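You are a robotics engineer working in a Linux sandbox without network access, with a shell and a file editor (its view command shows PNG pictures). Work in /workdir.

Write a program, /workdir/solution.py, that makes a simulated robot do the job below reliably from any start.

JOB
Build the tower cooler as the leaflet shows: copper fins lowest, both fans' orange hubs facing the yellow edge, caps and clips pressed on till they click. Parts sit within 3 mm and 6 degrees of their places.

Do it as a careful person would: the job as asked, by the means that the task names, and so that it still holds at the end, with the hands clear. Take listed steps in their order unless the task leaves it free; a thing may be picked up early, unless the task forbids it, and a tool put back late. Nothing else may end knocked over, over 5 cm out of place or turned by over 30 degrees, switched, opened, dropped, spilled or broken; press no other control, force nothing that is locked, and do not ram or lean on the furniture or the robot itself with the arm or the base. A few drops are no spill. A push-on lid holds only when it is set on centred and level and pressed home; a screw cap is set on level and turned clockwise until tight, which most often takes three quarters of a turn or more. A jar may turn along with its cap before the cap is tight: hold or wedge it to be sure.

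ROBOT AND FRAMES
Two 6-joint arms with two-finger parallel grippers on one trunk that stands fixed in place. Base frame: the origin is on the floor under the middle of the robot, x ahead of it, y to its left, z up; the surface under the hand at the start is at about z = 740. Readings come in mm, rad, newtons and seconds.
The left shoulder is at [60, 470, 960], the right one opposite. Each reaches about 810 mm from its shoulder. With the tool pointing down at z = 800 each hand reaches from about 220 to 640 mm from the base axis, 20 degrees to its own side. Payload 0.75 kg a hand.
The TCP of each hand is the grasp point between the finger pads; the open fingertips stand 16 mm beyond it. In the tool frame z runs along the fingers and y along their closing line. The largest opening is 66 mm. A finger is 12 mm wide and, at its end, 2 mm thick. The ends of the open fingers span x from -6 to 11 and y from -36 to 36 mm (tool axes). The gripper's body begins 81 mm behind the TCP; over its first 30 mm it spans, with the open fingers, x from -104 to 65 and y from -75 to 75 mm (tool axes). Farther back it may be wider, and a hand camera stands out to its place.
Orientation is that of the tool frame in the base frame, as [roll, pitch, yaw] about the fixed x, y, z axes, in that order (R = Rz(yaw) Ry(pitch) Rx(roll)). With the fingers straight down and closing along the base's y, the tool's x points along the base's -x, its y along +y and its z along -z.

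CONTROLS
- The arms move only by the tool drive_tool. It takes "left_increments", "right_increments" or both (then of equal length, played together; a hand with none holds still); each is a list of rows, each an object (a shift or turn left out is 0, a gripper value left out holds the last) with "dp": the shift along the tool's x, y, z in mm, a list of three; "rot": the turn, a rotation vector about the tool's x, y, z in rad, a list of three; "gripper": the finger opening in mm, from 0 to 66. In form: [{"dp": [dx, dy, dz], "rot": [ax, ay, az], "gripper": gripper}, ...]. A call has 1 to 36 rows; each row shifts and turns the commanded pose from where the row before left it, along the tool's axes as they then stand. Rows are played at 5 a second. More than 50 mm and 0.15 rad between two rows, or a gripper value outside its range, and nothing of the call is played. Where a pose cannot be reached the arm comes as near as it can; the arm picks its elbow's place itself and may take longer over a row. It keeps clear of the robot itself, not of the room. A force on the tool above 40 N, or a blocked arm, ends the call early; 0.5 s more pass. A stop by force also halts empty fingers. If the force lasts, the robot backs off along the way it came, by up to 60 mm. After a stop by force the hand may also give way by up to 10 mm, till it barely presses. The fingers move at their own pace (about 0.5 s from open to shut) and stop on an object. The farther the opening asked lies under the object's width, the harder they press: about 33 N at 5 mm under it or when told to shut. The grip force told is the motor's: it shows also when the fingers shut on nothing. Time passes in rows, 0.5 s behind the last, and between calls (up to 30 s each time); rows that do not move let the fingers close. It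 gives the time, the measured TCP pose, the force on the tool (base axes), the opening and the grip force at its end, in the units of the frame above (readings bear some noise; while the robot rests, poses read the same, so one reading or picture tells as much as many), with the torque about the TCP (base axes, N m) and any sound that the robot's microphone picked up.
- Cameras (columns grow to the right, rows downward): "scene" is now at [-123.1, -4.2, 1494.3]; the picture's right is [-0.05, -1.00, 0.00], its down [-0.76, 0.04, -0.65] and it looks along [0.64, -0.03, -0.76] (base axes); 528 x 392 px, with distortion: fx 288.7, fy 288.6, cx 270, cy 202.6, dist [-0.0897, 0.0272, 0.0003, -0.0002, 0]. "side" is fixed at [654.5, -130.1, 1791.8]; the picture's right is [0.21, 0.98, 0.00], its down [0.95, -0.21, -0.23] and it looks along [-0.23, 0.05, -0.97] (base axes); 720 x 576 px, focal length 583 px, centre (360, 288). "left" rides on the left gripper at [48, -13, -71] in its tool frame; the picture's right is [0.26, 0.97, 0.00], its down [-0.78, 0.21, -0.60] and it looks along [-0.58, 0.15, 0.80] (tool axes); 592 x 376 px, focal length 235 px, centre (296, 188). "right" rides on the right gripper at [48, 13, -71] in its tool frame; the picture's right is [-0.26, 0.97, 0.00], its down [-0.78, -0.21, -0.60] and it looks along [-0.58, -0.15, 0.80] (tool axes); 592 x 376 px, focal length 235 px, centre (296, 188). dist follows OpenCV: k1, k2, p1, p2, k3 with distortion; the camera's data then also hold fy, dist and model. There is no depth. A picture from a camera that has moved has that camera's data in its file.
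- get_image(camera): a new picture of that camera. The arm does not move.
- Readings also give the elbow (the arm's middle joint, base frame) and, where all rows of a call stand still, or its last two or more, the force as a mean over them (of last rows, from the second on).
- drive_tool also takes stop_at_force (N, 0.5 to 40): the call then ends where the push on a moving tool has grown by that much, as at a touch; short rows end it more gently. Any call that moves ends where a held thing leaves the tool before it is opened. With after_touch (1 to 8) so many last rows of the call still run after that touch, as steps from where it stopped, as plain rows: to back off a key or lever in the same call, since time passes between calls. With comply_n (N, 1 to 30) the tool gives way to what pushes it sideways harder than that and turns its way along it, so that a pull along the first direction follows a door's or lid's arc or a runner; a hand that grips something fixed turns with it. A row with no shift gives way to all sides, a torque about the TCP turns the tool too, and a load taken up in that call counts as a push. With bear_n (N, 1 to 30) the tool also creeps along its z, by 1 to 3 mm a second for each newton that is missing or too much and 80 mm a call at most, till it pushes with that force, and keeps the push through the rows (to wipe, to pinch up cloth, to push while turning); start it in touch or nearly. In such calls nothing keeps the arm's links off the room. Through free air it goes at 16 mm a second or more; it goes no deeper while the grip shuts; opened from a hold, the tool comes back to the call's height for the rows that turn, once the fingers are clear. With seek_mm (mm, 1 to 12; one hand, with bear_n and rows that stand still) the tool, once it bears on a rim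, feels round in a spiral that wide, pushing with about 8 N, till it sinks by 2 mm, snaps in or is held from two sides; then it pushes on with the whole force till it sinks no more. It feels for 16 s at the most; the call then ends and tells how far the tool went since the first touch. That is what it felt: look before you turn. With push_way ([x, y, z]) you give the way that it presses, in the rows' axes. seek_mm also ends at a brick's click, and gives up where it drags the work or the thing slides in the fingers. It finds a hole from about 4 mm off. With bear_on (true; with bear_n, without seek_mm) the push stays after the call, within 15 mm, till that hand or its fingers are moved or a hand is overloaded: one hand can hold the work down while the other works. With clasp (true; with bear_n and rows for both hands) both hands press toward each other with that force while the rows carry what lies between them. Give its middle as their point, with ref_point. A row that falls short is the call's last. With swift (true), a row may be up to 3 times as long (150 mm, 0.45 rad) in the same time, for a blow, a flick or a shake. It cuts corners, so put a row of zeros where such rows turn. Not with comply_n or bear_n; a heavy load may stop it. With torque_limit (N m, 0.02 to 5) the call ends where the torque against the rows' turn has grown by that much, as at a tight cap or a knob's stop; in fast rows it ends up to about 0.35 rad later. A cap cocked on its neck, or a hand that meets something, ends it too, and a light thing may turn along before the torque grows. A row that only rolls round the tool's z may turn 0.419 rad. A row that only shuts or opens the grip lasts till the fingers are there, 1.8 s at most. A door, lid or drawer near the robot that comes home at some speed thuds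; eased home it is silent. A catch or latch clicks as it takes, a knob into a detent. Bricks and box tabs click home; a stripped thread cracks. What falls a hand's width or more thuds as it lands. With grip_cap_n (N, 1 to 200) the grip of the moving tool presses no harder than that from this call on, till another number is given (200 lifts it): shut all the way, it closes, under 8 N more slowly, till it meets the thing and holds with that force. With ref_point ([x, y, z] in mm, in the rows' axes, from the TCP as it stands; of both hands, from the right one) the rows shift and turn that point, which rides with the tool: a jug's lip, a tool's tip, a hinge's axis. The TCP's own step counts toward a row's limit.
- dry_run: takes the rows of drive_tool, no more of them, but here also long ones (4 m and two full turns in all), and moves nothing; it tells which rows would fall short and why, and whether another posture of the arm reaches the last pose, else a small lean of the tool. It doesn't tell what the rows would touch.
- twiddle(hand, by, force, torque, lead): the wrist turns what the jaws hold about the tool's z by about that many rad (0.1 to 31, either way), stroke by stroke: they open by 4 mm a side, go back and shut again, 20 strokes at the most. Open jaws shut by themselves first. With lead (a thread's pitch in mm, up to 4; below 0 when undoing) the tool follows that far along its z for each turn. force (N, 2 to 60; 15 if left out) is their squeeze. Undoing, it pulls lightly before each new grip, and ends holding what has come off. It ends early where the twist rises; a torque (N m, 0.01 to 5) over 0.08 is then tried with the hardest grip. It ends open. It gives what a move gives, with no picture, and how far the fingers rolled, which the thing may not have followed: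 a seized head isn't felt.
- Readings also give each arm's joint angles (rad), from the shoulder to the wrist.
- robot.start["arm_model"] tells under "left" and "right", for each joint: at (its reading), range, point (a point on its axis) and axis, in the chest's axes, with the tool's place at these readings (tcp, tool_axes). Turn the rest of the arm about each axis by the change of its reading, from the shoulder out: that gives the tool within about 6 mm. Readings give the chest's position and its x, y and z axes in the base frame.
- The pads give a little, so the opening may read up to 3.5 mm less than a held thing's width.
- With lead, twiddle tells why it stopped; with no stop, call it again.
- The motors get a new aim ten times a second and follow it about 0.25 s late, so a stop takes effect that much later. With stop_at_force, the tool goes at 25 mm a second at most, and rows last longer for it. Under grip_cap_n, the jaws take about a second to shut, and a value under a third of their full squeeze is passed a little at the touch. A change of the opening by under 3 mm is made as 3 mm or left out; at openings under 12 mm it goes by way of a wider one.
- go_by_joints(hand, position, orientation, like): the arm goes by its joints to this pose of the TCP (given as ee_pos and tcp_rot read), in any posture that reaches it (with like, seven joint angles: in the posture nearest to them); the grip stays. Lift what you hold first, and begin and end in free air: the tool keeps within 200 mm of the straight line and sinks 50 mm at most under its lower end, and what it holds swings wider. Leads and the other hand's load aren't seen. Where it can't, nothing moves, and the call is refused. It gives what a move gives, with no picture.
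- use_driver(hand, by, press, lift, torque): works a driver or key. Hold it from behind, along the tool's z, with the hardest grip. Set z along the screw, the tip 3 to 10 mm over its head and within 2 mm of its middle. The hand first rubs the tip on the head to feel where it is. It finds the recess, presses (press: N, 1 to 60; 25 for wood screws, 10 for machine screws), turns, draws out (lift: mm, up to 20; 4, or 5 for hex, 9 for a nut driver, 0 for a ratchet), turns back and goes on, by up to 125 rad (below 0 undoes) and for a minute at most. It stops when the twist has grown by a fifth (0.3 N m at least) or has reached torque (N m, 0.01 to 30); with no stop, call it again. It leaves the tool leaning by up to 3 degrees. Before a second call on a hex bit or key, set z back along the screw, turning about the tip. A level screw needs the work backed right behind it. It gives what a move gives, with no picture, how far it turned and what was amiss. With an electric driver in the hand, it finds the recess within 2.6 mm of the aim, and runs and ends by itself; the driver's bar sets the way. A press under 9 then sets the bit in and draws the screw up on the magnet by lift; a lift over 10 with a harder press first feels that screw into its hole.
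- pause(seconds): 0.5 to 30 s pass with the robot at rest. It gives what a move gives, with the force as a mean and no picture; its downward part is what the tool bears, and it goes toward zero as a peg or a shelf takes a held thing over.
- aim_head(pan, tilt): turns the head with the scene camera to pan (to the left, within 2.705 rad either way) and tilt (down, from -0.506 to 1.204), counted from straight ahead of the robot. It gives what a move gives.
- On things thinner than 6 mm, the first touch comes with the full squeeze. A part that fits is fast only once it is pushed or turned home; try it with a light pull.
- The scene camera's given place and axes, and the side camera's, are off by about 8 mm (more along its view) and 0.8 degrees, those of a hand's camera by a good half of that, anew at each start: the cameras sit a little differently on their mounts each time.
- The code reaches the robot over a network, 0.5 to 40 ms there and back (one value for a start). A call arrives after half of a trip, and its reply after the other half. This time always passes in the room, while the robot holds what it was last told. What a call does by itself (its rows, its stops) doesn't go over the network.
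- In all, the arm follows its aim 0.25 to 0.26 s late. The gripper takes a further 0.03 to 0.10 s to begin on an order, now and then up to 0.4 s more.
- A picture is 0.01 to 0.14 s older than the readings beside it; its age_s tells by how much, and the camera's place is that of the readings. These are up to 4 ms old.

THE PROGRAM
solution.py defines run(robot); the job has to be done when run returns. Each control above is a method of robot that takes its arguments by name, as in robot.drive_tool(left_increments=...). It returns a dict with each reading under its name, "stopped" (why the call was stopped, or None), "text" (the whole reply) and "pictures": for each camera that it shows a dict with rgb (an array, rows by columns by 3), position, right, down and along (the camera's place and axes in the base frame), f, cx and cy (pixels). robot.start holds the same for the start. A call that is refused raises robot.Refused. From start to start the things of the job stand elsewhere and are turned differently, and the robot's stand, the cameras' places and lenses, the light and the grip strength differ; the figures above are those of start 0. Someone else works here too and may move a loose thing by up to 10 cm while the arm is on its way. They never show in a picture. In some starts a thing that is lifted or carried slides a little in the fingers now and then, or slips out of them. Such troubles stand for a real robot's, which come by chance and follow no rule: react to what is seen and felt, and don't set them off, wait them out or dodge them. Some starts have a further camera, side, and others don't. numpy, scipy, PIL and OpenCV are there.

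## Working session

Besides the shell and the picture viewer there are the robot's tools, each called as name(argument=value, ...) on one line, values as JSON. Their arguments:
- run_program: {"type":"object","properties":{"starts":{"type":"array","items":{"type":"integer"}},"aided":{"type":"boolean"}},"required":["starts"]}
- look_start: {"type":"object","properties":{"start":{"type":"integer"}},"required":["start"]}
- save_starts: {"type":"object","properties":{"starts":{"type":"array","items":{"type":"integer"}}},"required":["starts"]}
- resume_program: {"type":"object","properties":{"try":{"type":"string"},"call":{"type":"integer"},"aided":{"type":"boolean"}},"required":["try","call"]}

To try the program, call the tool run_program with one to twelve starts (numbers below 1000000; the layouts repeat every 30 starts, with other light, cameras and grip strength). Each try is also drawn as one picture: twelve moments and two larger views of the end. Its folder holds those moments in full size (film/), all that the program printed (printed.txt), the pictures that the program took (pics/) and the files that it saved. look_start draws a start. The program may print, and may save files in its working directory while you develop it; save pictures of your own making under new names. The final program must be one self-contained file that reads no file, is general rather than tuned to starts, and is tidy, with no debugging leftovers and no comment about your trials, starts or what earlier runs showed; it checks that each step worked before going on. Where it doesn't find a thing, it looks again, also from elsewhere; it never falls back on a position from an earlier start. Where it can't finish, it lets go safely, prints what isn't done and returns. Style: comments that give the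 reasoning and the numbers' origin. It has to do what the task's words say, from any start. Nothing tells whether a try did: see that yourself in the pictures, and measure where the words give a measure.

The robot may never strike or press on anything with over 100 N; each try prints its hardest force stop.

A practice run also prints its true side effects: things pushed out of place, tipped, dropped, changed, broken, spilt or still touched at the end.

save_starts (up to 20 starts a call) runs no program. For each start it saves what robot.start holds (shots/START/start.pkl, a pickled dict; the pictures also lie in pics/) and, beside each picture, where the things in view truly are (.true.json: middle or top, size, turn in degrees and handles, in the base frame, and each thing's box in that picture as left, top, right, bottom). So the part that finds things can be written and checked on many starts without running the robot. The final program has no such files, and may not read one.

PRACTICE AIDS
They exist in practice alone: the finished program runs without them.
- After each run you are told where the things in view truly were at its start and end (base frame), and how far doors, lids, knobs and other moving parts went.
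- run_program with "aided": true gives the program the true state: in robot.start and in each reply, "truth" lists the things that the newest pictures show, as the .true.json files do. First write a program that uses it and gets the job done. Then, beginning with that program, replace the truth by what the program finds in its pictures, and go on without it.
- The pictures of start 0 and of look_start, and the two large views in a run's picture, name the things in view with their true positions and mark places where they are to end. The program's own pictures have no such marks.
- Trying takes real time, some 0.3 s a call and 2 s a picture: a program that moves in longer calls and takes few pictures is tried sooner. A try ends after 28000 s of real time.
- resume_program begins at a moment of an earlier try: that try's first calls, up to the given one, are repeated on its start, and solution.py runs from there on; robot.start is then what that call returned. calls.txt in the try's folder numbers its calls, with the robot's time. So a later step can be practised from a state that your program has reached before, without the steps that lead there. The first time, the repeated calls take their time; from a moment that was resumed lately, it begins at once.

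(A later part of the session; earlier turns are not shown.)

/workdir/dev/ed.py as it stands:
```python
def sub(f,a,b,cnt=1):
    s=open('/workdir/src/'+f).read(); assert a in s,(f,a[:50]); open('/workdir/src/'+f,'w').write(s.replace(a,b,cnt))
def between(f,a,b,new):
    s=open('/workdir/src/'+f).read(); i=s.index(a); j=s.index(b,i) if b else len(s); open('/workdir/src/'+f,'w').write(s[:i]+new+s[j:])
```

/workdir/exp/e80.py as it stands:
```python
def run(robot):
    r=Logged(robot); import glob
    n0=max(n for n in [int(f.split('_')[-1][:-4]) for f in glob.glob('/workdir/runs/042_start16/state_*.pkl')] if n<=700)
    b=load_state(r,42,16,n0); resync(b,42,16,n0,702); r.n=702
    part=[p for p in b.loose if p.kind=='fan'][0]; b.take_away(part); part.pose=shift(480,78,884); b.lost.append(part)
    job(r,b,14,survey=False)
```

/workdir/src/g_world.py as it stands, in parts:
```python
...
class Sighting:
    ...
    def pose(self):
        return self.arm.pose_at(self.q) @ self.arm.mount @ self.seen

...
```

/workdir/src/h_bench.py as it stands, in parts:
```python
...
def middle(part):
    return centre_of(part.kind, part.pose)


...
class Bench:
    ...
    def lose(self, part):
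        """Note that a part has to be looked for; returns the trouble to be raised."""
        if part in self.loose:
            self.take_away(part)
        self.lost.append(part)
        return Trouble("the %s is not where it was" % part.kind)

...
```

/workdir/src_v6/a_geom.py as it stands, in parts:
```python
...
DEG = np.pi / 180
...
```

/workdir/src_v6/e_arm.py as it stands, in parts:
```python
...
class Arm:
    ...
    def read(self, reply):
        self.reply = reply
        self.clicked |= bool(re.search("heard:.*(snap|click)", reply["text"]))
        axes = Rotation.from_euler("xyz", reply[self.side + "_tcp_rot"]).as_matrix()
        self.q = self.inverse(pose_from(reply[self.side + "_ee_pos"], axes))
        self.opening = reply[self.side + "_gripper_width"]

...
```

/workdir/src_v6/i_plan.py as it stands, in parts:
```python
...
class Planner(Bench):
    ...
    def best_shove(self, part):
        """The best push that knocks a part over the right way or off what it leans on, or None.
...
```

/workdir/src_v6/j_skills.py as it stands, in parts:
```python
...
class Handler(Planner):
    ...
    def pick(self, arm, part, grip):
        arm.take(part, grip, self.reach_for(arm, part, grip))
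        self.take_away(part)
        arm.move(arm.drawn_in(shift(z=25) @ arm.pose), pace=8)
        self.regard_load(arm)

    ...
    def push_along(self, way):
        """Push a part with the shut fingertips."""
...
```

```bash
cd /workdir && cat src/i_plan.py | cut -c1-170
```

```text
# ======================================================================================
# Planning: which hand takes a part, and how.  An upright tool is best.  Swinging the tips
# outward (pitch) gains up to 150 mm of reach; a grip askew turns the part as the fingers shut.
# ======================================================================================
TIP_HALF_WIDTH = 5.0
GENTLE = (0, 8, 15, 22, -10, -20)                       # degrees of pitch for putting a part on
ANY_PITCH = GENTLE + (29, 35, 40, 45, 50, 55, -30, -40)
STEEP = (45, 40, -40)                                   # the most that keeps the hand's body off the mat
ROLL = np.arange(0, 64, 9) * DEG                        # so far the hand turns with a part that it rolls up,
TIP_UP = np.array([73, 83, 93]) * DEG                   # and then it only draws the part's top along
Way = collections.namedtuple("Way", "cost part arm grip goal blockers")


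class Hold:
    """A place to pinch a part: a frame with the fingertips at its origin, the closing line along
    y and the hand along z.  Only a `true` hold is good enough for putting the part on."""

    def __init__(self, frame, width, cost=0.0, skews=(0,), true=False, spare=14.0, beyond=0.0, circular=False):
        self.frame, self.width, self.cost, self.skews, self.true = frame, width, cost, skews, true
        self.spare = spare          # how much wider the fingers open
        self.beyond = beyond        # how far pitched tips pass the place
        self.circular = circular    # whether every skew is as good as none


OVER_BAR = Hold(shift(z=17.5) @ turn(z=90 * DEG), 10, true=True)      # a clip from above


def holds(part):
    askew, lying = (0, 12, -12, 24, -24, 34, -34), turn(y=-90 * DEG)
    if part.kind == "core":     # low down, or a pull would tip it: the copper block, a tab, a pair of rods or one rod
        found = [Hold(shift(x, 0, z), 39, abs(x) / 3, spare=16) for x, z in ((0, 23), (12, 22), (-12, 22), (22, 21), (-22, 21), (30, 21), (-30, 21))]
        found += [Hold(shift(x, 0, 17.5), 23.6, 20, spare=16) for x in (-53, 53)]
        found += [Hold(shift(0, y, 36) @ turn(z=90 * DEG), 40, 20, spare=10, beyond=5) for y in (-12, 12)]
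        return found + [Hold(shift(x, y, 34) @ turn(z=np.arctan2(y, x) + a * DEG), 6, 25, spare=9, beyond=5)
                        for x, y in PIPES + POSTS for a in (-70, -50, -25, 0, 25, 50, 70)]
    if part.kind == "fan":
        return [Hold(shift(x, 0, 72), 25, abs(x), askew + (46, -46), x == 0, 20) for x in (0, 15, -15, 28, -28)]
    if part.kind == "cap":
        return [{0: Hold(shift(z=4), 12, 0, range(-90, 90, 15), True, circular=True),
                 90: Hold(shift(4.8, 0, 6) @ lying, 12, beyond=1.5),
                 180: Hold(shift(z=8.3) @ turn(y=np.pi), 12, 0, range(0, 360, 20), circular=True)}[tilt_of(part.pose)]]
    if part.kind == "clip":
        if tilt_of(part.pose) == 0:
            return [OVER_BAR]
        across = lying @ turn(z=90 * DEG)       # the bar beside the socket, the bar with the socket, or the socket
        return ([Hold(shift(3, y, 19.35) @ across, 9.3, 5 + abs(abs(y) - 33), askew + (46, -46), True) for y in (-33, 33, -27, 27, -39, 39, -21, 21)]
                + [Hold(shift(3, 0, 12) @ across, 24, 0, askew[:3]), Hold(shift(3, 0, 6) @ lying, 12, 25, askew[:5]),
                   Hold(shift(2, 0, 2) @ lying, 12, 35, askew[:5])])
    floor = POCKET_FLOOR if part.kind == "cradle" else 0.0
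    found = [Hold(shift(x, 0, floor + 2), 44.1, abs(x), askew, abs(x) < 20) for x in (0, 12, -12, 27, -27)]
    if part.kind == "cradle":   # or one of its walls
        found += [Hold(shift(0, y, floor + 3), 3, 45, askew + (46, -46)) for y in (-49.5, 49.5)]
        found += [Hold(shift(x, y, floor + 3) @ turn(z=90 * DEG), 3.6, 55, askew[:3]) for x in (-42.3, 42.3) for y in (-35, 35)]
    return found


class Grip:
    """A hold with a turn of the hand.  `tool` is the hand's pose in the part's frame as the
    fingers shut, and `held` the part's pose in the tool frame afterwards."""

    def __init__(self, hold, flip, pitch=0.0, skew=0.0):
        self.hold, self.pitch, self.skew = hold, pitch, 0.0 if hold.circular else skew
        frame = hold.frame @ shift(hold.beyond * np.sign(pitch) * np.cos(flip), 0, TIP_HALF_WIDTH * abs(np.sin(pitch)))
        self.tool = frame @ pointing_down(flip + skew, pitch) @ shift(*-TIP)
        self.held = inv(frame @ pointing_down(flip, pitch) @ shift(*-TIP))
        self.opening = min(WIDEST, hold.width / np.cos(self.skew) + 2 * TIP_HALF_WIDTH * abs(np.tan(self.skew)) + hold.spare)


def grips(part, pitches, true):
    """(cost, grip), cheapest first."""
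    options = [(hold.cost + abs(pitch) * (1 + (pitch < 0) / 4) + 1.5 * abs(skew) * (not hold.circular), hold, flip, pitch, skew)
               for hold in holds(part) if hold.true or not true
               for skew in hold.skews if hold.circular or not true or abs(skew) <= 12
               for flip in (0, np.pi) for pitch in pitches]
    options.sort(key=lambda option: option[0])
    return ((cost, Grip(hold, flip, pitch * DEG, skew * DEG)) for cost, hold, flip, pitch, skew in options)


def posture_cost(arm, T):
    """A stretched arm or a wrist near its stops leaves little room for corrections."""
    q = arm.joints_for(T)
    return max(0.0, arm.stretch(T) - REACH + 25) / 3 + 2 * abs(q[5]) + 10 * max(0.0, abs(q[5]) - 2.3) + 3 * abs(q[3])


def can_work(arm, T, rise):
    """Whether the hand gets to a pose and straight up from it."""
    return arm.reaches(T, 6) and arm.reaches(shift(z=rise) @ T, 4) and abs(arm.joints_for(T)[5] - arm.joints_for(shift(z=rise) @ T)[5]) < 1


def ground_points(kind, pose):
    """Points about 12 mm apart under a part that lies square to the axes."""
    corners = corners_of(kind, pose)
    return lattice(*(np.linspace(a, b, int((b - a) / 12) + 2) for a, b in zip(corners.min(0)[:2], corners.max(0)[:2])), 0)


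def half_size(kind, pose):
    """A level frame on the mat under a part's middle, and the part's half length and half width in it."""
    frame = shift(*centre_of(kind, pose)[:2], TABLE) @ turn(z=heading(pose, level_axis(pose)))
    return frame, np.abs(carry(inv(frame), corners_of(kind, pose))).max(0) * (1, 1, 0)


def pushed(kind, pose, point, stroke):
    """Where a part ends if a point of it is pushed along.  The friction under it is taken to act
    on a ring at the mean distance of its underside from its middle."""
    frame, half = half_size(kind, pose)
    centre, spread, move = frame[:3, 3], half @ half / 3.5, np.eye(4)
    for _ in range(8):
        pivot = carry(move, centre)
        lever = np.cross(UP, carry(move, point) - pivot)
        spin = lever @ stroke / 8 / (spread + lever @ lever)
        move = shift(*pivot + stroke / 8 - spin * lever) @ turn(z=spin) @ shift(*-pivot) @ move
    return move @ pose


def lies_on(upper, lower):
    """Whether lifting one part would disturb another.  Between two that only touch, a small
    or a higher one counts as the upper."""
    def rank(part):
        return part.kind in ("cap", "clip"), middle(part)[2]

    if "core" in (upper.kind, lower.kind) or norm(upper.pose[:3, 3] - lower.pose[:3, 3]) > 130 or rank(upper) <= rank(lower):
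        return False
    points = carry(upper.pose, SHAPES[upper.kind].edges[:, :3])
    return any(SHAPES[lower.kind].depth(carry(inv(lower.pose), points - rise * UP)).max() > 0 for rise in (4, 10, 20))


class Planner(Bench):
    def in_the_way(self, T, opening, but=None, margin=2.0, under=()):
        """The parts that the hand would touch on coming down to pose T; None if it would touch the
        bench, or if its body would come low over things that are not known."""
        points, body = carry(T, hand_points(opening)), carry(T, HAND_BODY)
        unknown = ~self.mat[cells(body[body[:, 2] < TABLE + 26])]
        if points[:, 2].min() < TABLE - 1.5 or body[:, 2].min() < TABLE + 9 or unknown.sum() > 0.1 * len(unknown):
            return None
        touched = []
        for part in self.standing(but):
            near = points[(norm(points[:, :2] - part.pose[:2, 3], axis=1) < 95) & (points[:, 2] < CRUISE)]
            near = np.vstack([near + rise * UP for rise in (0, 5, 12)])
            if len(near) and self.shape_of(part).depth(carry(inv(part.pose), near)).max() > (1.0 if part in under else -margin):
                touched.append(part)
        return touched

    def lying_on(self, part):
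        return [p for p in self.loose if p is not part and lies_on(p, part)]

    def picks(self, arm, part, pitches=ANY_PITCH, true=False, limit=14):
        """The arm's cheapest ways to take a part: (cost, grip, parts to clear away first)."""
        found, shape = [], self.shape_of(part)
        if norm(part.pose[:2, 3] - arm.shoulder[:2]) > REACH + HAND:
            return found
        under = [p for p in self.loose if p is not part and lies_on(part, p)] + [self.core] * int(part.pose[2, 3] > TABLE + 20)
        for cost, grip in grips(part, pitches, true):
            T = part.pose @ grip.tool
            if (not can_work(arm, T, 25) or shape.depth(carry(grip.tool, hand_points(grip.opening))).max() > -1.0
                    or (part is self.core and not clears_rods(grip.tool, grip.opening))):
                continue
            blockers = self.in_the_way(T, grip.opening, part, under=under)
            if blockers is not None and not set(blockers) & {self.core, *under}:
                failures = sum(norm(offset(tool, grip.tool) * (1, 1, 1, 20, 20, 20)) < 8 for tool in part.failed)
                found.append((cost + posture_cost(arm, T) + 80 * len(blockers) + 25 * failures, grip, blockers))
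                if sum(not blockers for _, _, blockers in found) >= limit:
                    break
        return sorted(found, key=lambda pick: pick[0])

    def best_goal(self, arm, held, width, goals, rise, part=None, bound=np.inf):
        """Of the goals (cost, pose), cheapest first, the best for a part held this way: (cost, pose)."""
        best, tool = (bound, None), inv(held)
        for cost, goal in goals:
            T = goal @ tool
            if cost >= best[0]:
                break
            if T[2, 2] < -0.55 and can_work(arm, T, rise) and cost + posture_cost(arm, T) < best[0]:
                if self.in_the_way(T, width + 6, part, 0.3) == []:
                    best = cost + posture_cost(arm, T), goal
        return best

    def plan(self, part, goals, rise, pitches=ANY_PITCH, true=False):
        """The cheapest way to bring a part to one of the goals, or None."""
        best, way = np.inf, None
        for arm in self.arms:
            for cost, grip, blockers in self.picks(arm, part, pitches, true, 40 if true else 14):
                more, goal = self.best_goal(arm, grip.held, grip.hold.width, goals, rise, part, best - cost)
                if goal is not None:
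                    best, way = cost + more, Way(cost + more, part, arm, grip, goal, blockers)
        return way

    def best_push(self, arm, part, cost_at, height=2.0):
        """The push, this high above the mat, that lowers cost_at(the part's pose) most; or None.  The fingertips' lower
        corner goes beside the part, behind a clip's bar, or into a hole.  In place of a grip, this way has the hand's two poses."""
        frame, half = half_size(part.kind, part.pose)
        inward, room = unit((arm.shoulder - frame[:3, 3]) * (1, 1, 0)), self.room([part])
        contacts = [(carry(frame, (normal + along * np.cross(UP, normal)) * half + height * UP), -frame[:3, :3] @ normal, (9, 15))
                    for normal in np.array([(1, 0, 0), (0, 1, 0), (-1, 0, 0), (0, -1, 0)]) for along in (-0.8, 0, 0.8)]
        if part.kind == "clip":
            contacts += [(carry(part.pose, (0, y, 19)) * (1, 1, 0) + (TABLE + 5) * UP, inward, (15, 19)) for y in (-36, -26, -16, 16, 26, 36)]
        elif part.kind not in ("fan", "cap") and not part.awkward:
            deck = CRADLE_DECK if part.kind == "cradle" else PLATE
            contacts += [(carry(part.pose, (x, y, deck - 3.5)), inward, (0,)) for x, y in PIPES + POSTS]
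        best = Way(cost_at(part.pose) - 4, *[None] * 5)
        for (point, way, backs), stroke in itertools.product(contacts, (70, 50, 30, 15)):
            pose = pushed(part.kind, part.pose, point, stroke * way)
            cost = cost_at(pose) if room[cells(corners_of(part.kind, pose))].min() > 3 else np.inf
            for back, pitch in itertools.product(backs, np.array((0, 29, 35, 40, 44, 48)) * DEG):
                T = pointing_down(np.arctan2(-inward[1], -inward[0]), pitch) @ shift(*-TIP - (TIP_HALF_WIDTH, 0, 0))
                start, end = shift(*point - back * way) @ T, shift(*point + stroke * way) @ T
                if cost < best.cost and (back or pitch) and can_work(arm, start, 25) and arm.reaches(end, 3):
                    near = self.in_the_way(start, 0, None if back else part), self.in_the_way(end, 0, part)
                    if None not in near and not {part, self.core} & {*near[0], *near[1]}:
                        near = near[0] + near[1]
                        more = sum(40 if other.kind == "fan" else 5 for other in near)      # a fan falls easily
                        best = min(best, Way(cost + more, part, arm, (start, end), pose, near), key=lambda option: option.cost)
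        return best if best.part and corners_of(part.kind, part.pose)[:, 2].min() < TABLE + 4 else None

    def push_into_reach(self, part):
        """The push that does most to bring a grip within reach, or None."""
        arm, tools = self.nearest_arm(middle(part)), [Grip(hold, flip, 45 * DEG).tool for hold in holds(part) for flip in (0, np.pi)]
        return self.best_push(arm, part, lambda pose: min(arm.stretch(pose @ tool) for tool in tools) + norm(centre_of(part.kind, pose) - arm.shoulder) / 2)

    def push_clear(self, part):
        """The push that does most to get a part away from the others, and nearer if it is far; or None."""
        room = self.room([part])

        def cost_at(pose):
            far = min(norm(pose[:2, 3] - arm.shoulder[:2]) for arm in self.arms) - 560
            return max(far, 0) / 3 - 3 * min(room[cells(corners_of(part.kind, pose))].min(), 25)

        return min(filter(None, (self.best_push(arm, part, cost_at) for arm in self.arms)), key=lambda way: way.cost, default=None)

    def best_roll(self, part, pose, room):
        """The best way to roll a part that lies flat at this pose up onto an edge, or None.  In place of
        a grip, it has the frame of that edge and the hand's poses in it."""
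        (frame, half), top = half_size(part.kind, pose), corners_of(part.kind, pose)[:, 2].max()
        thickness, ways = 25 if part.kind == "fan" else 22, []
        for quarter, flip, pitch, arm in itertools.product(range(4), (0, np.pi), (0, 12, 24, 35, -15), self.arms):
            width, length = np.roll(half[:2], quarter)
            edge = shift(z=top - thickness - TABLE) @ frame @ turn(z=quarter * np.pi / 2) @ shift(y=-length)
            # One fingertip goes 8 mm down the side, and the other as far across the top as it can.
            hand = shift(0, -31.5, TIP_HALF_WIDTH * abs(np.sin(pitch * DEG))) @ pointing_down(flip, pitch * DEG) @ shift(*-TIP)
            hands = [turn(x=angle) @ shift(0, 2 * length, thickness - 8) @ turn(x=-7.3 * DEG - max(angle - ROLL[-1], 0)) @ hand
                     for angle in (*ROLL, *TIP_UP)]
            poses = [edge @ T for T in hands]
            if (can_work(arm, poses[0], 35) and all(arm.reaches(T, 10) for T in poses)
                    and np.abs(np.diff([arm.joints_for(T) for T in poses], axis=0)).max() < 0.6):
                near = [self.in_the_way(T, WIDEST, part) for T in poses]
                landing = room[cells(carry(edge, lattice(np.linspace(-width, width, 5), (-10, -20, -32), 0)))].min()
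                if None not in near and self.core not in sum(near, []) and landing > 0:
                    near, failures = list(set(sum(near, []))), sum(norm(offset(T, poses[0])) < 15 for T in part.failed)
                    cost = abs(pitch) + length + max(posture_cost(arm, T) for T in poses) + 80 * len(near) + 25 * failures
                    ways.append(Way(cost, part, arm, (edge, hands), None, near))
        return min(ways, key=lambda way: way.cost, default=None)

    def push_to_roll(self, part):
        """The push that does most to bring a part that lies flat to where it can be rolled, or None.
        That takes some room, and a place within 480 mm of a shoulder."""
        room, stretch = self.room([part]), np.min([norm((BENCH - arm.shoulder)[:, :2], axis=1) for arm in self.arms], axis=0)
        drawbacks = np.maximum(stretch - 480, 0) + np.maximum(330 - BENCH[:, 0], 0) + 3 * np.maximum(85 - room.ravel(), 0)

        def cost_at(pose):
            roll = self.best_roll(part, pose, room)
            return roll.cost if roll else 300 + (drawbacks + norm((BENCH - centre_of(part.kind, pose))[:, :2], axis=1) / 2).min()

        return min(filter(None, (self.best_push(arm, part, cost_at, 15) for arm in self.arms)), key=lambda way: way.cost, default=None)

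    def best_shove(self, part):
        """The best push that knocks a part over the right way or off what it leans on, or None.
        Its grip is as with best_push."""
        points, room, ways = carry(part.pose, SHAPES[part.kind].edges[:, :3]), self.room([part]), []
        top = points[points[:, 2] > points[:, 2].max() - 6]
        face = part.pose[:3, {"fan": 1, "clip": 0}.get(part.kind, 2)]
        for angle in np.arange(0, 360, 30) * DEG:
            way = np.array([np.cos(angle), np.sin(angle), 0])
            stroke = 30 - ((top - top.mean(0)) @ way).min()
            point = top.mean(0) + (30 - stroke) * way
            point[2] = top[:, 2].max() - 6
            # A cradle has to fall onto its underside.
            falls = -face @ way if part.kind == "cradle" and face[2] > -0.5 else abs(face @ way)
            there = middle(part) + 60 * way
            cost = -200 * falls - 2 * min(room[cells(there)], 70) + min(norm((there - arm.shoulder)[:2]) for arm in self.arms) / 3
            for arm, pitch in itertools.product(self.arms, np.array((0, 20, 35, 45)) * DEG):
                T = pointing_down(np.arctan2(*(point - arm.shoulder)[1::-1]), pitch) @ shift(*-TIP)
                start, end = shift(*point - 16 * way) @ T, shift(*point + stroke * way) @ T
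                if can_work(arm, start, 25) and arm.reaches(end, 3):
                    near = self.in_the_way(start, 0), self.in_the_way(end, 0, part)
                    if None not in near and not {part, self.core} & {*near[0], *near[1]}:
                        failures = sum(norm(offset(T, start)) < 15 for T in part.failed)
                        ways.append(Way(cost + 30 * pitch + 80 * (len(near[0] + near[1]) + failures), part, arm, (start, end),
                                        shift(*40 * way) @ part.pose, near[0] + near[1]))
        return min(ways, key=lambda way: way.cost, default=None)

    # ---- room on the mat
    def room(self, but=(), reserved=NOWHERE):
        """For each cell, the distance to the nearest thing, if the parts in `but` were gone."""
        bare = self.mat.copy()
        for part in but:
            bare |= footprint(part.kind, part.pose, 12 if part.kind in ("fan", "core") else 8)
        for part in self.standing():
            if part not in but:
                bare &= ~footprint(part.kind, part.pose, 12 if part.kind in ("fan", "core") else 0)
        return CELL * cv2.distanceTransform((bare & ~reserved).astype(np.uint8), cv2.DIST_L2, 5)

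    def spots(self, part, rest, reserved=NOWHERE):
        """All (cost, pose) at which a part can rest on bare mat; it is better with room around it, and near by."""
        outline, room, found = ground_points(part.kind, rest), self.room(reserved=reserved), []
        places = lattice(np.arange(270, 620, 10), np.arange(-450, 300, 10), 0)
        for yaw in np.arange(0, 360, 20) * DEG:
            spare, pose = room[cells(places[:, None] + carry(turn(z=yaw), outline))].min(1), turn(z=yaw) @ rest
            costs = 2 * np.maximum(22 - spare, 0) + norm(places[:, :2] - part.pose[:2, 3], axis=1) / 50
            found += [(cost, shift(*place) @ pose) for cost, place in zip(costs[spare >= 8], places[spare >= 8])]
        return found

    def handy_spots(self, part, rest, reserved=NOWHERE, arm=None):
        """The best of those spots that an upright hand (the right one, if none is named) reaches easily."""
        shoulder = (arm or self.arms[1]).shoulder[:2]
        spots = [(cost + max(norm(pose[:2, 3] - shoulder) - 500, 0) / 3, pose) for cost, pose in self.spots(part, rest, reserved)]
        return sorted(spots, key=lambda spot: spot[0])[:900]

    def relay_spots(self, part, finals):
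        """The best spots at which one of these (cost, arm, grip) can take a part."""
        spots = self.spots(part, on_mat(part.kind, tilt_of(part.pose)))
        poses = np.array([pose for _, pose in spots]).reshape(-1, 4, 4)
        first = self.nearest_arm(part.pose[:3, 3])
        base = np.maximum(norm(poses[:, :2, 3] - first.shoulder[:2], axis=1) - 540, 0) / 3 + [cost for cost, _ in spots]
        options, goals = [], {}
        for cost, arm, grip in finals:
            stretch = norm((poses @ grip.tool @ (0, 0, -HAND, 1))[:, :3] - arm.shoulder, axis=1)
            options += [(cost + base[k] + max(stretch[k] - REACH + 40, 0) / 2, k, arm, grip) for k in np.flatnonzero(stretch < REACH - 15)]
        for cost, k, arm, grip in sorted(options, key=lambda option: option[0])[:3000]:
            T = poses[k] @ grip.tool
            if len(goals) < 300 and k not in goals and arm.reaches(T, 20) and self.in_the_way(T, grip.opening, part, 5) == []:
                goals[k] = cost + posture_cost(arm, T), poses[k]
        return sorted(goals.values(), key=lambda goal: goal[0])
```

```bash
cd /workdir && cat > /tmp/e.py <<'EOF'
exec(open('/workdir/dev/ed.py').read())
between('i_plan.py','''        top = points[points[:, 2] > points[:, 2].max() - 6]''','''            # A cradle has to fall''','''        top, face = points[:, 2].max() - 6, part.pose[:3, {"fan": 1, "clip": 0}.get(part.kind, 2)]
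        # Near its top is best, but there the tower may be in the way.
        for height, angle in itertools.product((top, min(top, middle(part)[2])), np.arange(0, 360, 30) * DEG):
            way, layer = np.array([np.cos(angle), np.sin(angle), 0]), points[np.abs(points[:, 2] - height) < 7]
            stroke = 30 - ((layer - layer.mean(0)) @ way).min()
            point = np.r_[layer.mean(0)[:2], height] + (30 - stroke) * way
''')
sub('i_plan.py','''cost = -200 * falls - 2''','''cost = 4 * (top - height) - 200 * falls - 2''')
EOF
python /tmp/e.py; ./mk.sh exp/e80.py
```

```text
(no output)
```

resume_program(try="runs/042_start16", call=702, aided=true)

```text
start 16: the program ran to its end; ended at 1946 s after 442 calls; force stops 0; side effects: none; picture: runs/044_start16/film.png
truly, at the start (base frame, mm): cooler core middle [365.0, -26.0, 796.0], turned 139.0 degrees; fan cradle middle [328.0, -188.0, 751.0], turned 11.0 degrees; copper fin pack middle [464.0, 168.0, 759.0], turned -81.0 degrees; copper fin pack middle [520.0, 287.0, 759.0], turned -81.0 degrees; aluminium fin pack middle [372.0, 263.0, 759.0], turned -81.0 degrees; aluminium fin pack middle [538.0, 180.0, 759.0], turned -81.0 degrees; aluminium fin pack middle [390.0, 156.0, 759.0], turned -81.0 degrees; aluminium fin pack middle [446.0, 275.0, 759.0], turned -81.0 degrees; top cover middle [454.0, -160.0, 744.0], turned -178.0 degrees; cooler fan middle [552.0, -277.0, 780.0], turned -43.0 degrees; cooler fan middle [537.0, 56.0, 780.0], turned -23.0 degrees; pipe cap middle [608.0, -162.0, 746.0], turned -162.0 degrees; pipe cap middle [535.0, -387.0, 746.0], turned 173.0 degrees; pipe cap middle [559.0, -192.0, 746.0], turned -54.0 degrees; pipe cap middle [319.0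, -342.0, 754.0], turned 65.0 degrees; fan clip middle [395.0, -340.0, 754.0], turned -79.0 degrees
truly, at the end (base frame, mm): cooler core middle [314.0, -5.0, 796.0], turned 133.0 degrees; fan cradle middle [314.0, -5.0, 779.0], turned 133.0 degrees; copper fin pack middle [314.0, -6.0, 788.0], turned -47.0 degrees; copper fin pack middle [314.0, -6.0, 797.0], turned -47.0 degrees; aluminium fin pack middle [314.0, -5.0, 814.0], turned -47.0 degrees; aluminium fin pack middle [314.0, -5.0, 830.0], turned -47.0 degrees; aluminium fin pack middle [314.0, -6.0, 805.0], turned -47.0 degrees; aluminium fin pack middle [314.0, -5.0, 822.0], turned -47.0 degrees; top cover middle [314.0, -5.0, 839.0], turned -47.0 degrees; cooler fan middle [339.0, 19.0, 817.0], turned 133.0 degrees; cooler fan middle [381.0, 45.0, 779.0], turned -134.0 degrees; pipe cap middle [294.0, -1.0, 850.0], turned -129.0 degrees; pipe cap middle [335.0, -10.0, 850.0], turned -142.0 degrees; pipe cap middle [317.0, -26.0, 850.0], turned -18.0 degrees; pipe cap middle [312.0, 15.0, 850.0], turned 95.0 degrees; fan clip middle [395.0, -340.0, 754.0], turned -79.0 degrees
874 Once more, as the fingers missed the fan.
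879 Once more, as the fan is not where it was.
896 Once more, as the fan is not where it was.
909 Once more, as the fan is not where it was.
922 Once more, as the fan is not where it was.
935 Once more, as the fan is not where it was.
948 Once more, as the fan is not where it was.
961 Once more, as the fan is not where it was.
978 Once more, as the fan is not where it was.
995 Once more, as the fan is not where it was.
1008 Once more, as the fan is not where it was.
1021 Once more, as the fan is not where it was.
1038 Once more, as the fan is not where it was.
1055 Once more, as the fan is not where it was.
1068 Once more, as the fan is not where it was.
1085 Once more, as the fan is not where it was.
1098 Once more, as the fan is not where it was.
1111 Once more, as the fan is not where it was.
1124 Once more, as the fan is not where it was.
1137 Once more, as the fan is not where it was.
1137 FAIL the fan could not be put on
1144 built 13 cpu 256
```

```bash
cd /workdir && grep -v "examine" runs/044_start16/debug.txt | cut -c1-200 | head -24; sed -n '1,/def clear/p' src/j_skills.py | cut -c1-170
```

```text
 702   STEP 13 fan
 867    measure fan 0.84 270 [ 2.2   0.42 -2.07  0.24  0.11  0.04] [1.   0.36]
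 869    measure fan 0.86 283 [ 0.59 -0.05 -0.01 -0.03 -0.3  -0.03] [1.   0.44]
 873    pick fan right pitch 22 skew 34 miss [ 0.07 -2.07  0.4 ] width 32.3 25 23.1
 874 Once more, as the fingers missed the fan.
 877    measure fan 0.96 33 [ 2.33 -0.14  2.52 -0.35  2.01  2.08] [1.   0.25]
 879    measure fan 0.0 0 [ 0.   -0.29 -0.41  0.14 -0.25  0.17] [0.93 0.18]
 879 Once more, as the fan is not where it was.
 894    measure fan 0.99 38 [ 2.42  1.86 -2.    0.01 -0.01 -0.01] [0.95 0.35]
 896    measure fan 0.0 0 [-0.    0.22  0.26 -0.01 -0.    0.  ] [0.93 0.15]
 896 Once more, as the fan is not where it was.
 907    measure fan 0.97 39 [ 1.64  1.16 -1.41  0.01  0.46  0.51] [1.   0.36]
 909    measure fan 0.0 0 [-0.    0.21  0.25 -0.01 -0.02  0.01] [0.93 0.15]
 909 Once more, as the fan is not where it was.
 920    measure fan 0.98 38 [ 1.91  1.7  -1.98  0.01 -0.03 -0.04] [1.   0.35]
 922    measure fan 0.0 0 [-0.    0.27  0.32 -0.01 -0.01  0.  ] [0.91 0.18]
 922 Once more, as the fan is not where it was.
 933    measure fan 0.98 38 [ 1.69  1.39 -1.7   0.01  0.08  0.09] [0.95 0.35]
 935    measure fan 0.0 0 [-0.    0.26  0.31 -0.01 -0.    0.  ] [0.91 0.18]
 935 Once more, as the fan is not where it was.
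 946    measure fan 0.98 38 [ 2.17  1.58 -1.6   0.01  0.05  0.06] [0.95 0.33]
 948    measure fan 0.0 0 [-0.    0.13  0.16 -0.01 -0.    0.  ] [0.93 0.15]
 948 Once more, as the fan is not where it was.
 959    measure fan 0.98 38 [ 2.18  1.86 -1.95  0.01  0.05  0.05] [0.95 0.33]


# ======================================================================================
# Handling: taking a part, setting it down, and getting it into a hand that can put it on.
# ======================================================================================
class Handler(Planner):
    def regard_load(self, arm):
        """Measure how the part sits in the fingers.  They centre it and square it up along their closing
        line, but it may have slid between them or swung about that line; that is believed only on good evidence."""
        kind, picture, tool = arm.load.kind, self.look(arm), arm.pose
        back = inv(arm.taken)

        def fitted(start, expected, spread, reaches):
            return picture.fit(SHAPES[kind], tool @ start, prior_in(back[:3, :3], spread, carry(back, TIP)), reaches, expected=tool @ expected)

        # A clip's ends are hidden or out of the picture, so where it was taken counts for more.
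        fit = fitted(arm.grasp, arm.taken, (0.5, 0.4, 0.7, 0.01, 0.007, 0.02) if kind == "clip" else (1.5, 0.4, 0.7, 0.01, 0.015, 0.02), (4, 2.5, 1.5))
        print("   load", kind, round(fit.share, 2), round(fit.seen), offset(arm.grasp, inv(tool) @ fit.pose) * (1, 1, 1, 57, 57, 57))
        least = fit.share + 0.1
        for x, z, swing in lattice((0, -5, 5), (0, 4, -4), (0, -7, 7, -15, 15, -26, 26)):
            if least > 0.97:
                break
            start = shift(*TIP + (x, 0, z)) @ turn(y=swing * DEG) @ shift(*-TIP) @ inv(back)
            other = fitted(start, start, (3, 0.4, 1.5, 0.01, 0.06, 0.02), (7, 4, 2.5, 1.5))
            merit = other.share - (abs(x) + abs(z)) / 200 - abs(swing) / 400
            if merit > least and other.seen > 0.6 * fit.seen:
                fit, least, arm.taken = other, merit, inv(tool) @ other.pose
                print("   LOAD", kind, round(fit.share, 2), round(fit.seen), offset(arm.grasp, inv(tool) @ fit.pose) * (1, 1, 1, 57, 57, 57))
        if fit.share < 0.4:
            raise Trouble("the %s sits oddly in the fingers" % kind)
        arm.grasp, arm.picture = inv(tool) @ fit.pose, picture
        return picture

    def reach_for(self, arm, part, grip, above=20):
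        """Look, come nearer and look again, go down and shut the fingers.  Returns the part's pose in the tool frame."""
        planned, place = part.pose, middle(part)
        self.other(arm).park()
        arm.travel(arm.drawn_in(shift(z=above - 20) @ part.pose @ grip.tool @ shift(15, 0, -70)), grip=grip.opening)
        if not self.measure(self.look(arm), part, 14, (-8, 0, 8)):
            raise self.lose(part)
        if part.kind == "cap":      # from this far, its place is sure but not how it lies
            part.pose = shift(*middle(part) - place) @ planned
        arm.move(arm.drawn_in(shift(z=above) @ part.pose @ grip.tool))
        if not self.measure(self.look(arm), part, 5):
            raise self.lose(part)
        if part.kind == "cap" and part.pose[:3, 2] @ planned[:3, 2] < 0.97:
            raise Trouble("the cap lies otherwise than it seemed")
        T = part.pose @ grip.tool
        part.failed.append(grip.tool)
        for height in (above - 8, 4):
            arm.move(arm.drawn_in(shift(z=height) @ T), pace=10)
        arm.move(T, pace=10, free=False)
        if (arm.pose - T)[2, 3] > 1.5:
            arm.move(shift(z=-1) @ T, pace=10, free=False)
        if (arm.pose - T)[2, 3] > 3.5:
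            raise self.missed(part, "met something beside")
        miss = offset(T, arm.pose)
        arm.set_grip(0)
        print("   pick", part.kind, arm.side, "pitch %.0f skew %.0f" % (grip.pitch / DEG, grip.skew / DEG), "miss", miss[:3], "width", arm.opening, grip.hold.width, arm.r
        # The pads give, so the opening reads up to 3.5 mm less than the width; more, and a part has jammed askew.
        if not max(grip.hold.width - 4, 0.8) < arm.opening < grip.hold.width + (0.6 if grip.skew else 2):
            if part.kind == "cap" and arm.opening < 1:      # it stands lower than it seemed
                part.pose = shift(z=TABLE + 6 - middle(part)[2]) @ part.pose
            arm.set_grip(grip.opening)
            raise self.missed(part, "missed")
        part.failed.pop()
        return shift(-miss[0], 0, -miss[2]) @ grip.held

    def missed(self, part, how):
        """Another grip is tried next.  If that fails too, the part is looked at afresh from several sides."""
        if len(part.failed) % 2 == 0:
            self.lose(part)
        return Trouble("the fingers %s the %s" % (how, part.kind))

    def pick(self, arm, part, grip):
        arm.take(part, grip, self.reach_for(arm, part, grip))
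        self.take_away(part)
        arm.move(arm.drawn_in(shift(z=25) @ arm.pose), pace=8)
        self.regard_load(arm)

    def let_go(self, arm, spare):
        arm.load = None
        arm.set_grip(min(WIDEST, arm.hold.width + spare))

    def put(self, arm, goal):
        """Set the load down on the mat and see that it lies there."""
        part = arm.load
        self.other(arm).park()
        arm.travel(shift(z=22) @ goal @ inv(arm.grasp))
        with contextlib.suppress(Trouble):      # however it sits, it has to be set down
            self.regard_load(arm)
        T = goal @ inv(arm.grasp)
        arm.move(shift(z=6) @ T, pace=10)
        arm.move(shift(z=-2) @ T, pace=5, free=False)
        miss = (arm.pose @ arm.grasp - goal)[:3, 3]
        print("   put miss", miss)
        if miss[2] > 4:
            self.mat &= ~footprint(part.kind, goal, 12)
            raise Trouble("something lies where the %s was to go" % part.kind)
        part.lay(shift(*miss[:2]) @ goal, True, on_mat(part.kind, tilt_of(goal)))
        if part.kind == "cap":
            part.pose = cap_at((*middle(part)[:2], TABLE + 6), tilt_of(goal), heading(goal, 1) - np.pi / 2)
        arm.relax()
        self.loose.append(part)
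        self.let_go(arm, 12)
        arm.move(shift(z=22) @ T, pace=12)
        if not self.measure(self.look(arm), part, 8, (-6, 0, 6)):
            raise self.lose(part)

    def clear(self, way, reserved=NOWHERE, depth=0):
```

```bash
cd /workdir && cat > /tmp/e.py <<'EOF'
exec(open('/workdir/dev/ed.py').read())
sub('j_skills.py','''        T = part.pose @ grip.tool
        part.failed.append(grip.tool)
''','''        T = part.pose @ grip.tool
''')
sub('j_skills.py','''        planned, place = part.pose, middle(part)
''','''        planned, place = part.pose, middle(part)
        part.failed.append(grip.tool)
''')
sub('j_skills.py','''    def pick(self, arm, part, grip):
''','''    def pick(self, arm, part, grip):
        """Take a part.  If grips keep failing on one that may be wedged or leaning, it gets a push first."""
        way = not part.flat and len(part.failed) % 4 == 3 and self.best_shove(part)
        if way and not way.blockers:
            part.failed.append(way.grip[0])
            self.push_along(way)
            raise self.lose(part)
''')
EOF
python /tmp/e.py; ./mk.sh exp/e80.py; grep -n "reach_for\|\.pick(" src/*.py | cut -c1-140
```

```text
src/j_skills.py:34:    def reach_for(self, arm, part, grip, above=20):
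src/j_skills.py:82:        arm.take(part, grip, self.reach_for(arm, part, grip))
src/j_skills.py:130:                self.pick(way.arm, part, way.grip)
src/j_skills.py:244:                    self.pick(way.arm, way.part, way.grip)
src/j_skills.py:274:                self.pick(way.arm, way.part, way.grip)
src/k_site.py:88:        self.reach_for(arm, core, grip, above=ROD_TOP - 15)
```

resume_program(try="runs/042_start16", call=702, aided=true)

```text
start 16: the program ran to its end; ended at 1511 s after 323 calls; force stops 2, the hardest at 40 N; side effects: none; picture: runs/045_start16/film.png
truly, at the start (base frame, mm): cooler core middle [365.0, -26.0, 796.0], turned 139.0 degrees; fan cradle middle [328.0, -188.0, 751.0], turned 11.0 degrees; copper fin pack middle [464.0, 168.0, 759.0], turned -81.0 degrees; copper fin pack middle [520.0, 287.0, 759.0], turned -81.0 degrees; aluminium fin pack middle [372.0, 263.0, 759.0], turned -81.0 degrees; aluminium fin pack middle [538.0, 180.0, 759.0], turned -81.0 degrees; aluminium fin pack middle [390.0, 156.0, 759.0], turned -81.0 degrees; aluminium fin pack middle [446.0, 275.0, 759.0], turned -81.0 degrees; top cover middle [454.0, -160.0, 744.0], turned -178.0 degrees; cooler fan middle [552.0, -277.0, 780.0], turned -43.0 degrees; cooler fan middle [537.0, 56.0, 780.0], turned -23.0 degrees; pipe cap middle [608.0, -162.0, 746.0], turned -162.0 degrees; pipe cap middle [535.0, -387.0, 746.0], turned 173.0 degrees; pipe cap middle [559.0, -192.0, 746.0], turned -54.0 degrees; pipe cap middle [319.0, -342.0, 754.0], turned 65.0 degrees; fan clip middle [395.0, -340.0, 754.0], turned -79.0 degrees
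truly, at the end (base frame, mm): cooler core middle [332.0, 7.0, 796.0], turned 107.0 degrees; fan cradle middle [332.0, 7.0, 779.0], turned 107.0 degrees; copper fin pack middle [332.0, 7.0, 797.0], turned -73.0 degrees; aluminium fin pack middle [332.0, 7.0, 814.0], turned -73.0 degrees; aluminium fin pack middle [332.0, 7.0, 830.0], turned -73.0 degrees; aluminium fin pack middle [332.0, 7.0, 822.0], turned -73.0 degrees; top cover middle [332.0, 7.0, 839.0], turned -73.0 degrees; cooler fan middle [365.0, 17.0, 817.0], turned 107.0 degrees; cooler fan middle [298.0, -4.0, 817.0], turned -7.0 degrees; pipe cap middle [316.0, 19.0, 850.0], turned -155.0 degrees; pipe cap middle [349.0, -6.0, 850.0], turned -168.0 degrees; pipe cap middle [326.0, -13.0, 850.0], turned -44.0 degrees; pipe cap middle [339.0, 26.0, 850.0], turned 69.0 degrees; fan clip middle [395.0, -340.0, 754.0], turned -79.0 degrees; fan clip middle [644.0, -399.0, 746.0], turned -99.0 degrees; supply hood middle [360.0, -595.0, 766.0], turned -90.0 degrees
852 Once more, as the fingers missed the fan.
862 Once more, as the fingers missed the fan.
875 Once more, as the left arm stopped in row 7 (left hand): the force on the tool passed its 
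881 Once more, as the left arm stopped in row 10 (left hand): the force on the tool passed its
903 Once more, as the fingers missed the fan.
923 Once more, as the core is not where it was.
1025 built 14 cpu 112
```

```bash
cd /workdir && cut -c1-220 runs/045_start16/debug.txt | grep -v "examine" | head -50
```

```text
 702   STEP 13 fan
 845    measure fan 0.83 270 [ 2.83  0.18 -1.46  0.15 -0.41  0.18] [1.   0.36]
 847    measure fan 0.88 282 [ 0.54  0.09  0.08  0.03 -0.18  0.07] [1.   0.46]
 851    pick fan right pitch 22 skew 34 miss [ 0.12 -0.39 -0.92] width 31.9 25 24.2
 852 Once more, as the fingers missed the fan.
 855    measure fan 0.99 32 [-2.29  2.14  0.03 -0.24  5.87  7.66] [1.   0.26]
 857    measure fan 0.87 70 [-0.28 -2.29  1.24  0.8   0.86  0.83] [0.91 0.35]
 861    pick fan right pitch -20 skew 34 miss [ 0.15 -0.87  0.2 ] width 30.8 25 23.1
 862 Once more, as the fingers missed the fan.
 870    push along fan [38.93  7.03 -5.9   0.   -0.   -0.  ]
 875 Once more, as the left arm stopped in row 7 (left hand): the force on the tool passed its limit at 40 N (the readings are from after the stop).
 876    push along fan [38.93  7.03 -5.9   0.   -0.   -0.  ]
 881 Once more, as the left arm stopped in row 10 (left hand): the force on the tool passed its limit at 40 N (the readings are from after the stop).
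 882    push along fan [38.93  7.03 -5.9   0.   -0.   -0.  ]
 896    measure fan 0.83 186 [ 0.39 -0.13 -0.14 -0.27 -0.08 -0.18] [0.82 0.67]
 898    measure fan 0.73 186 [-0.26  0.81 -0.38  0.12 -0.17  0.1 ] [0.91 0.53]
 902    pick fan left pitch 0 skew -12 miss [-1.22 -0.2   0.99] width 25.7 25 23.8
 903 Once more, as the fingers missed the fan.
 912    measure fan 0.82 186 [ 0.15  0.02 -0.65 -0.21 -0.15 -0.14] [0.82 0.61]
 914    measure fan 0.65 186 [ 0.63  0.54  0.49  0.19 -0.08  0.05] [0.82 0.53]
 918    pick fan left pitch 0 skew -12 miss [-0.49 -1.61  0.6 ] width 24.5 25 23.6
 920    load fan 0.68 166 [-0.35  0.81 -1.14  0.62  0.87  2.43]
 920    LOAD fan 0.82 166 [ 3.39  0.03  1.07 -0.01 -1.31  2.17]
 920    vantage 0.82 [0. 0. 0.]
 923    load fan 0.89 166 [ 0.06 -0.22 -0.03 -0.11 -0.05 -0.14]
 923    measure core 0.39 339 [ 9.27 -2.12  1.04  0.11 -0.04  0.47] [0.  0.  0.5]
 923 Once more, as the core is not where it was.
 926    load fan 0.76 164 [ 0.07  0.06 -0.31  0.05 -0.24 -0.06]
 928    put miss [-0.39  0.52 -1.04]
 932    measure fan 0.84 186 [-0.1   0.56 -1.34  0.16 -0.12  0.05] [0.91 0.64]
 935    measure core 0.8 679 [-29.56 -15.62  -0.98   0.54   0.4  -30.87] [0.   0.21 0.83]
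 935 route 50 -> 27 [('l', array([334.,  13.])), ('r', array([329.,   4.]))]
 938    measure core 0.68 566 [-0.66 -0.35  0.44 -0.31 -0.07  0.18] [0.   0.14 0.5 ]
 940    measure core 0.69 549 [ 0.47 -0.1   0.62  0.03 -0.07  0.03] [0.   0.14 0.5 ]
 944    pick core left pitch 15 skew 0 miss [-0.73 -1.37  0.46] width 23.9 23.6 24.2
 947    hauled -30 [-11.  31.  -0.] lift 12 width 0.0
 950    measure core 0.37 403 [-16.6   -1.55  -1.9   -0.06  -0.11   1.42] [0.17 0.36 0.75]
 950    measure core 0.68 412 [-10.27   0.16  -0.85  -0.03   0.01   1.67] [0.17 0.43 0.5 ]
 950 route 51 -> 29 [('l', array([326.,  27.])), ('r', array([316.,   9.]))]
 952    measure core 0.7 566 [ 0.79  0.05  0.35 -0.   -0.05  0.17] [0.   0.14 0.5 ]
 954    measure core 0.71 549 [-0.26  0.21 -0.07  0.01  0.1  -0.05] [0.   0.14 0.5 ]
 958    pick core left pitch 15 skew 0 miss [-0.9   0.94 -0.54] width 23.9 23.6 24.2
 961    hauled -39 [-25.  44.  -0.] lift 12 width 0.0
 964    measure core 0.32 435 [ -5.98 -10.07  -0.58  -0.03  -0.41   1.32] [0.25 0.36 0.25]
 964    measure core 0.69 479 [-15.56  -4.21  -0.45  -0.    -0.1    2.13] [0.25 0.5  0.75]
 964 route 55 -> 30 [('l', array([326.,  27.])), ('r', array([316.,   9.]))]
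 966    measure core 0.7 566 [ 0.48  0.11  0.1  -0.04 -0.05 -0.05] [0.   0.14 0.5 ]
 968    measure core 0.71 548 [-0.08  0.02  0.27  0.04  0.02  0.01] [0.   0.14 0.5 ]
 972    pick core left pitch 15 skew 0 miss [-0.2  -0.56 -1.13] width 23.9 23.6 23.8
 976    hauled -30 [-18.  35.  -0.] lift 12 width 0.0
```

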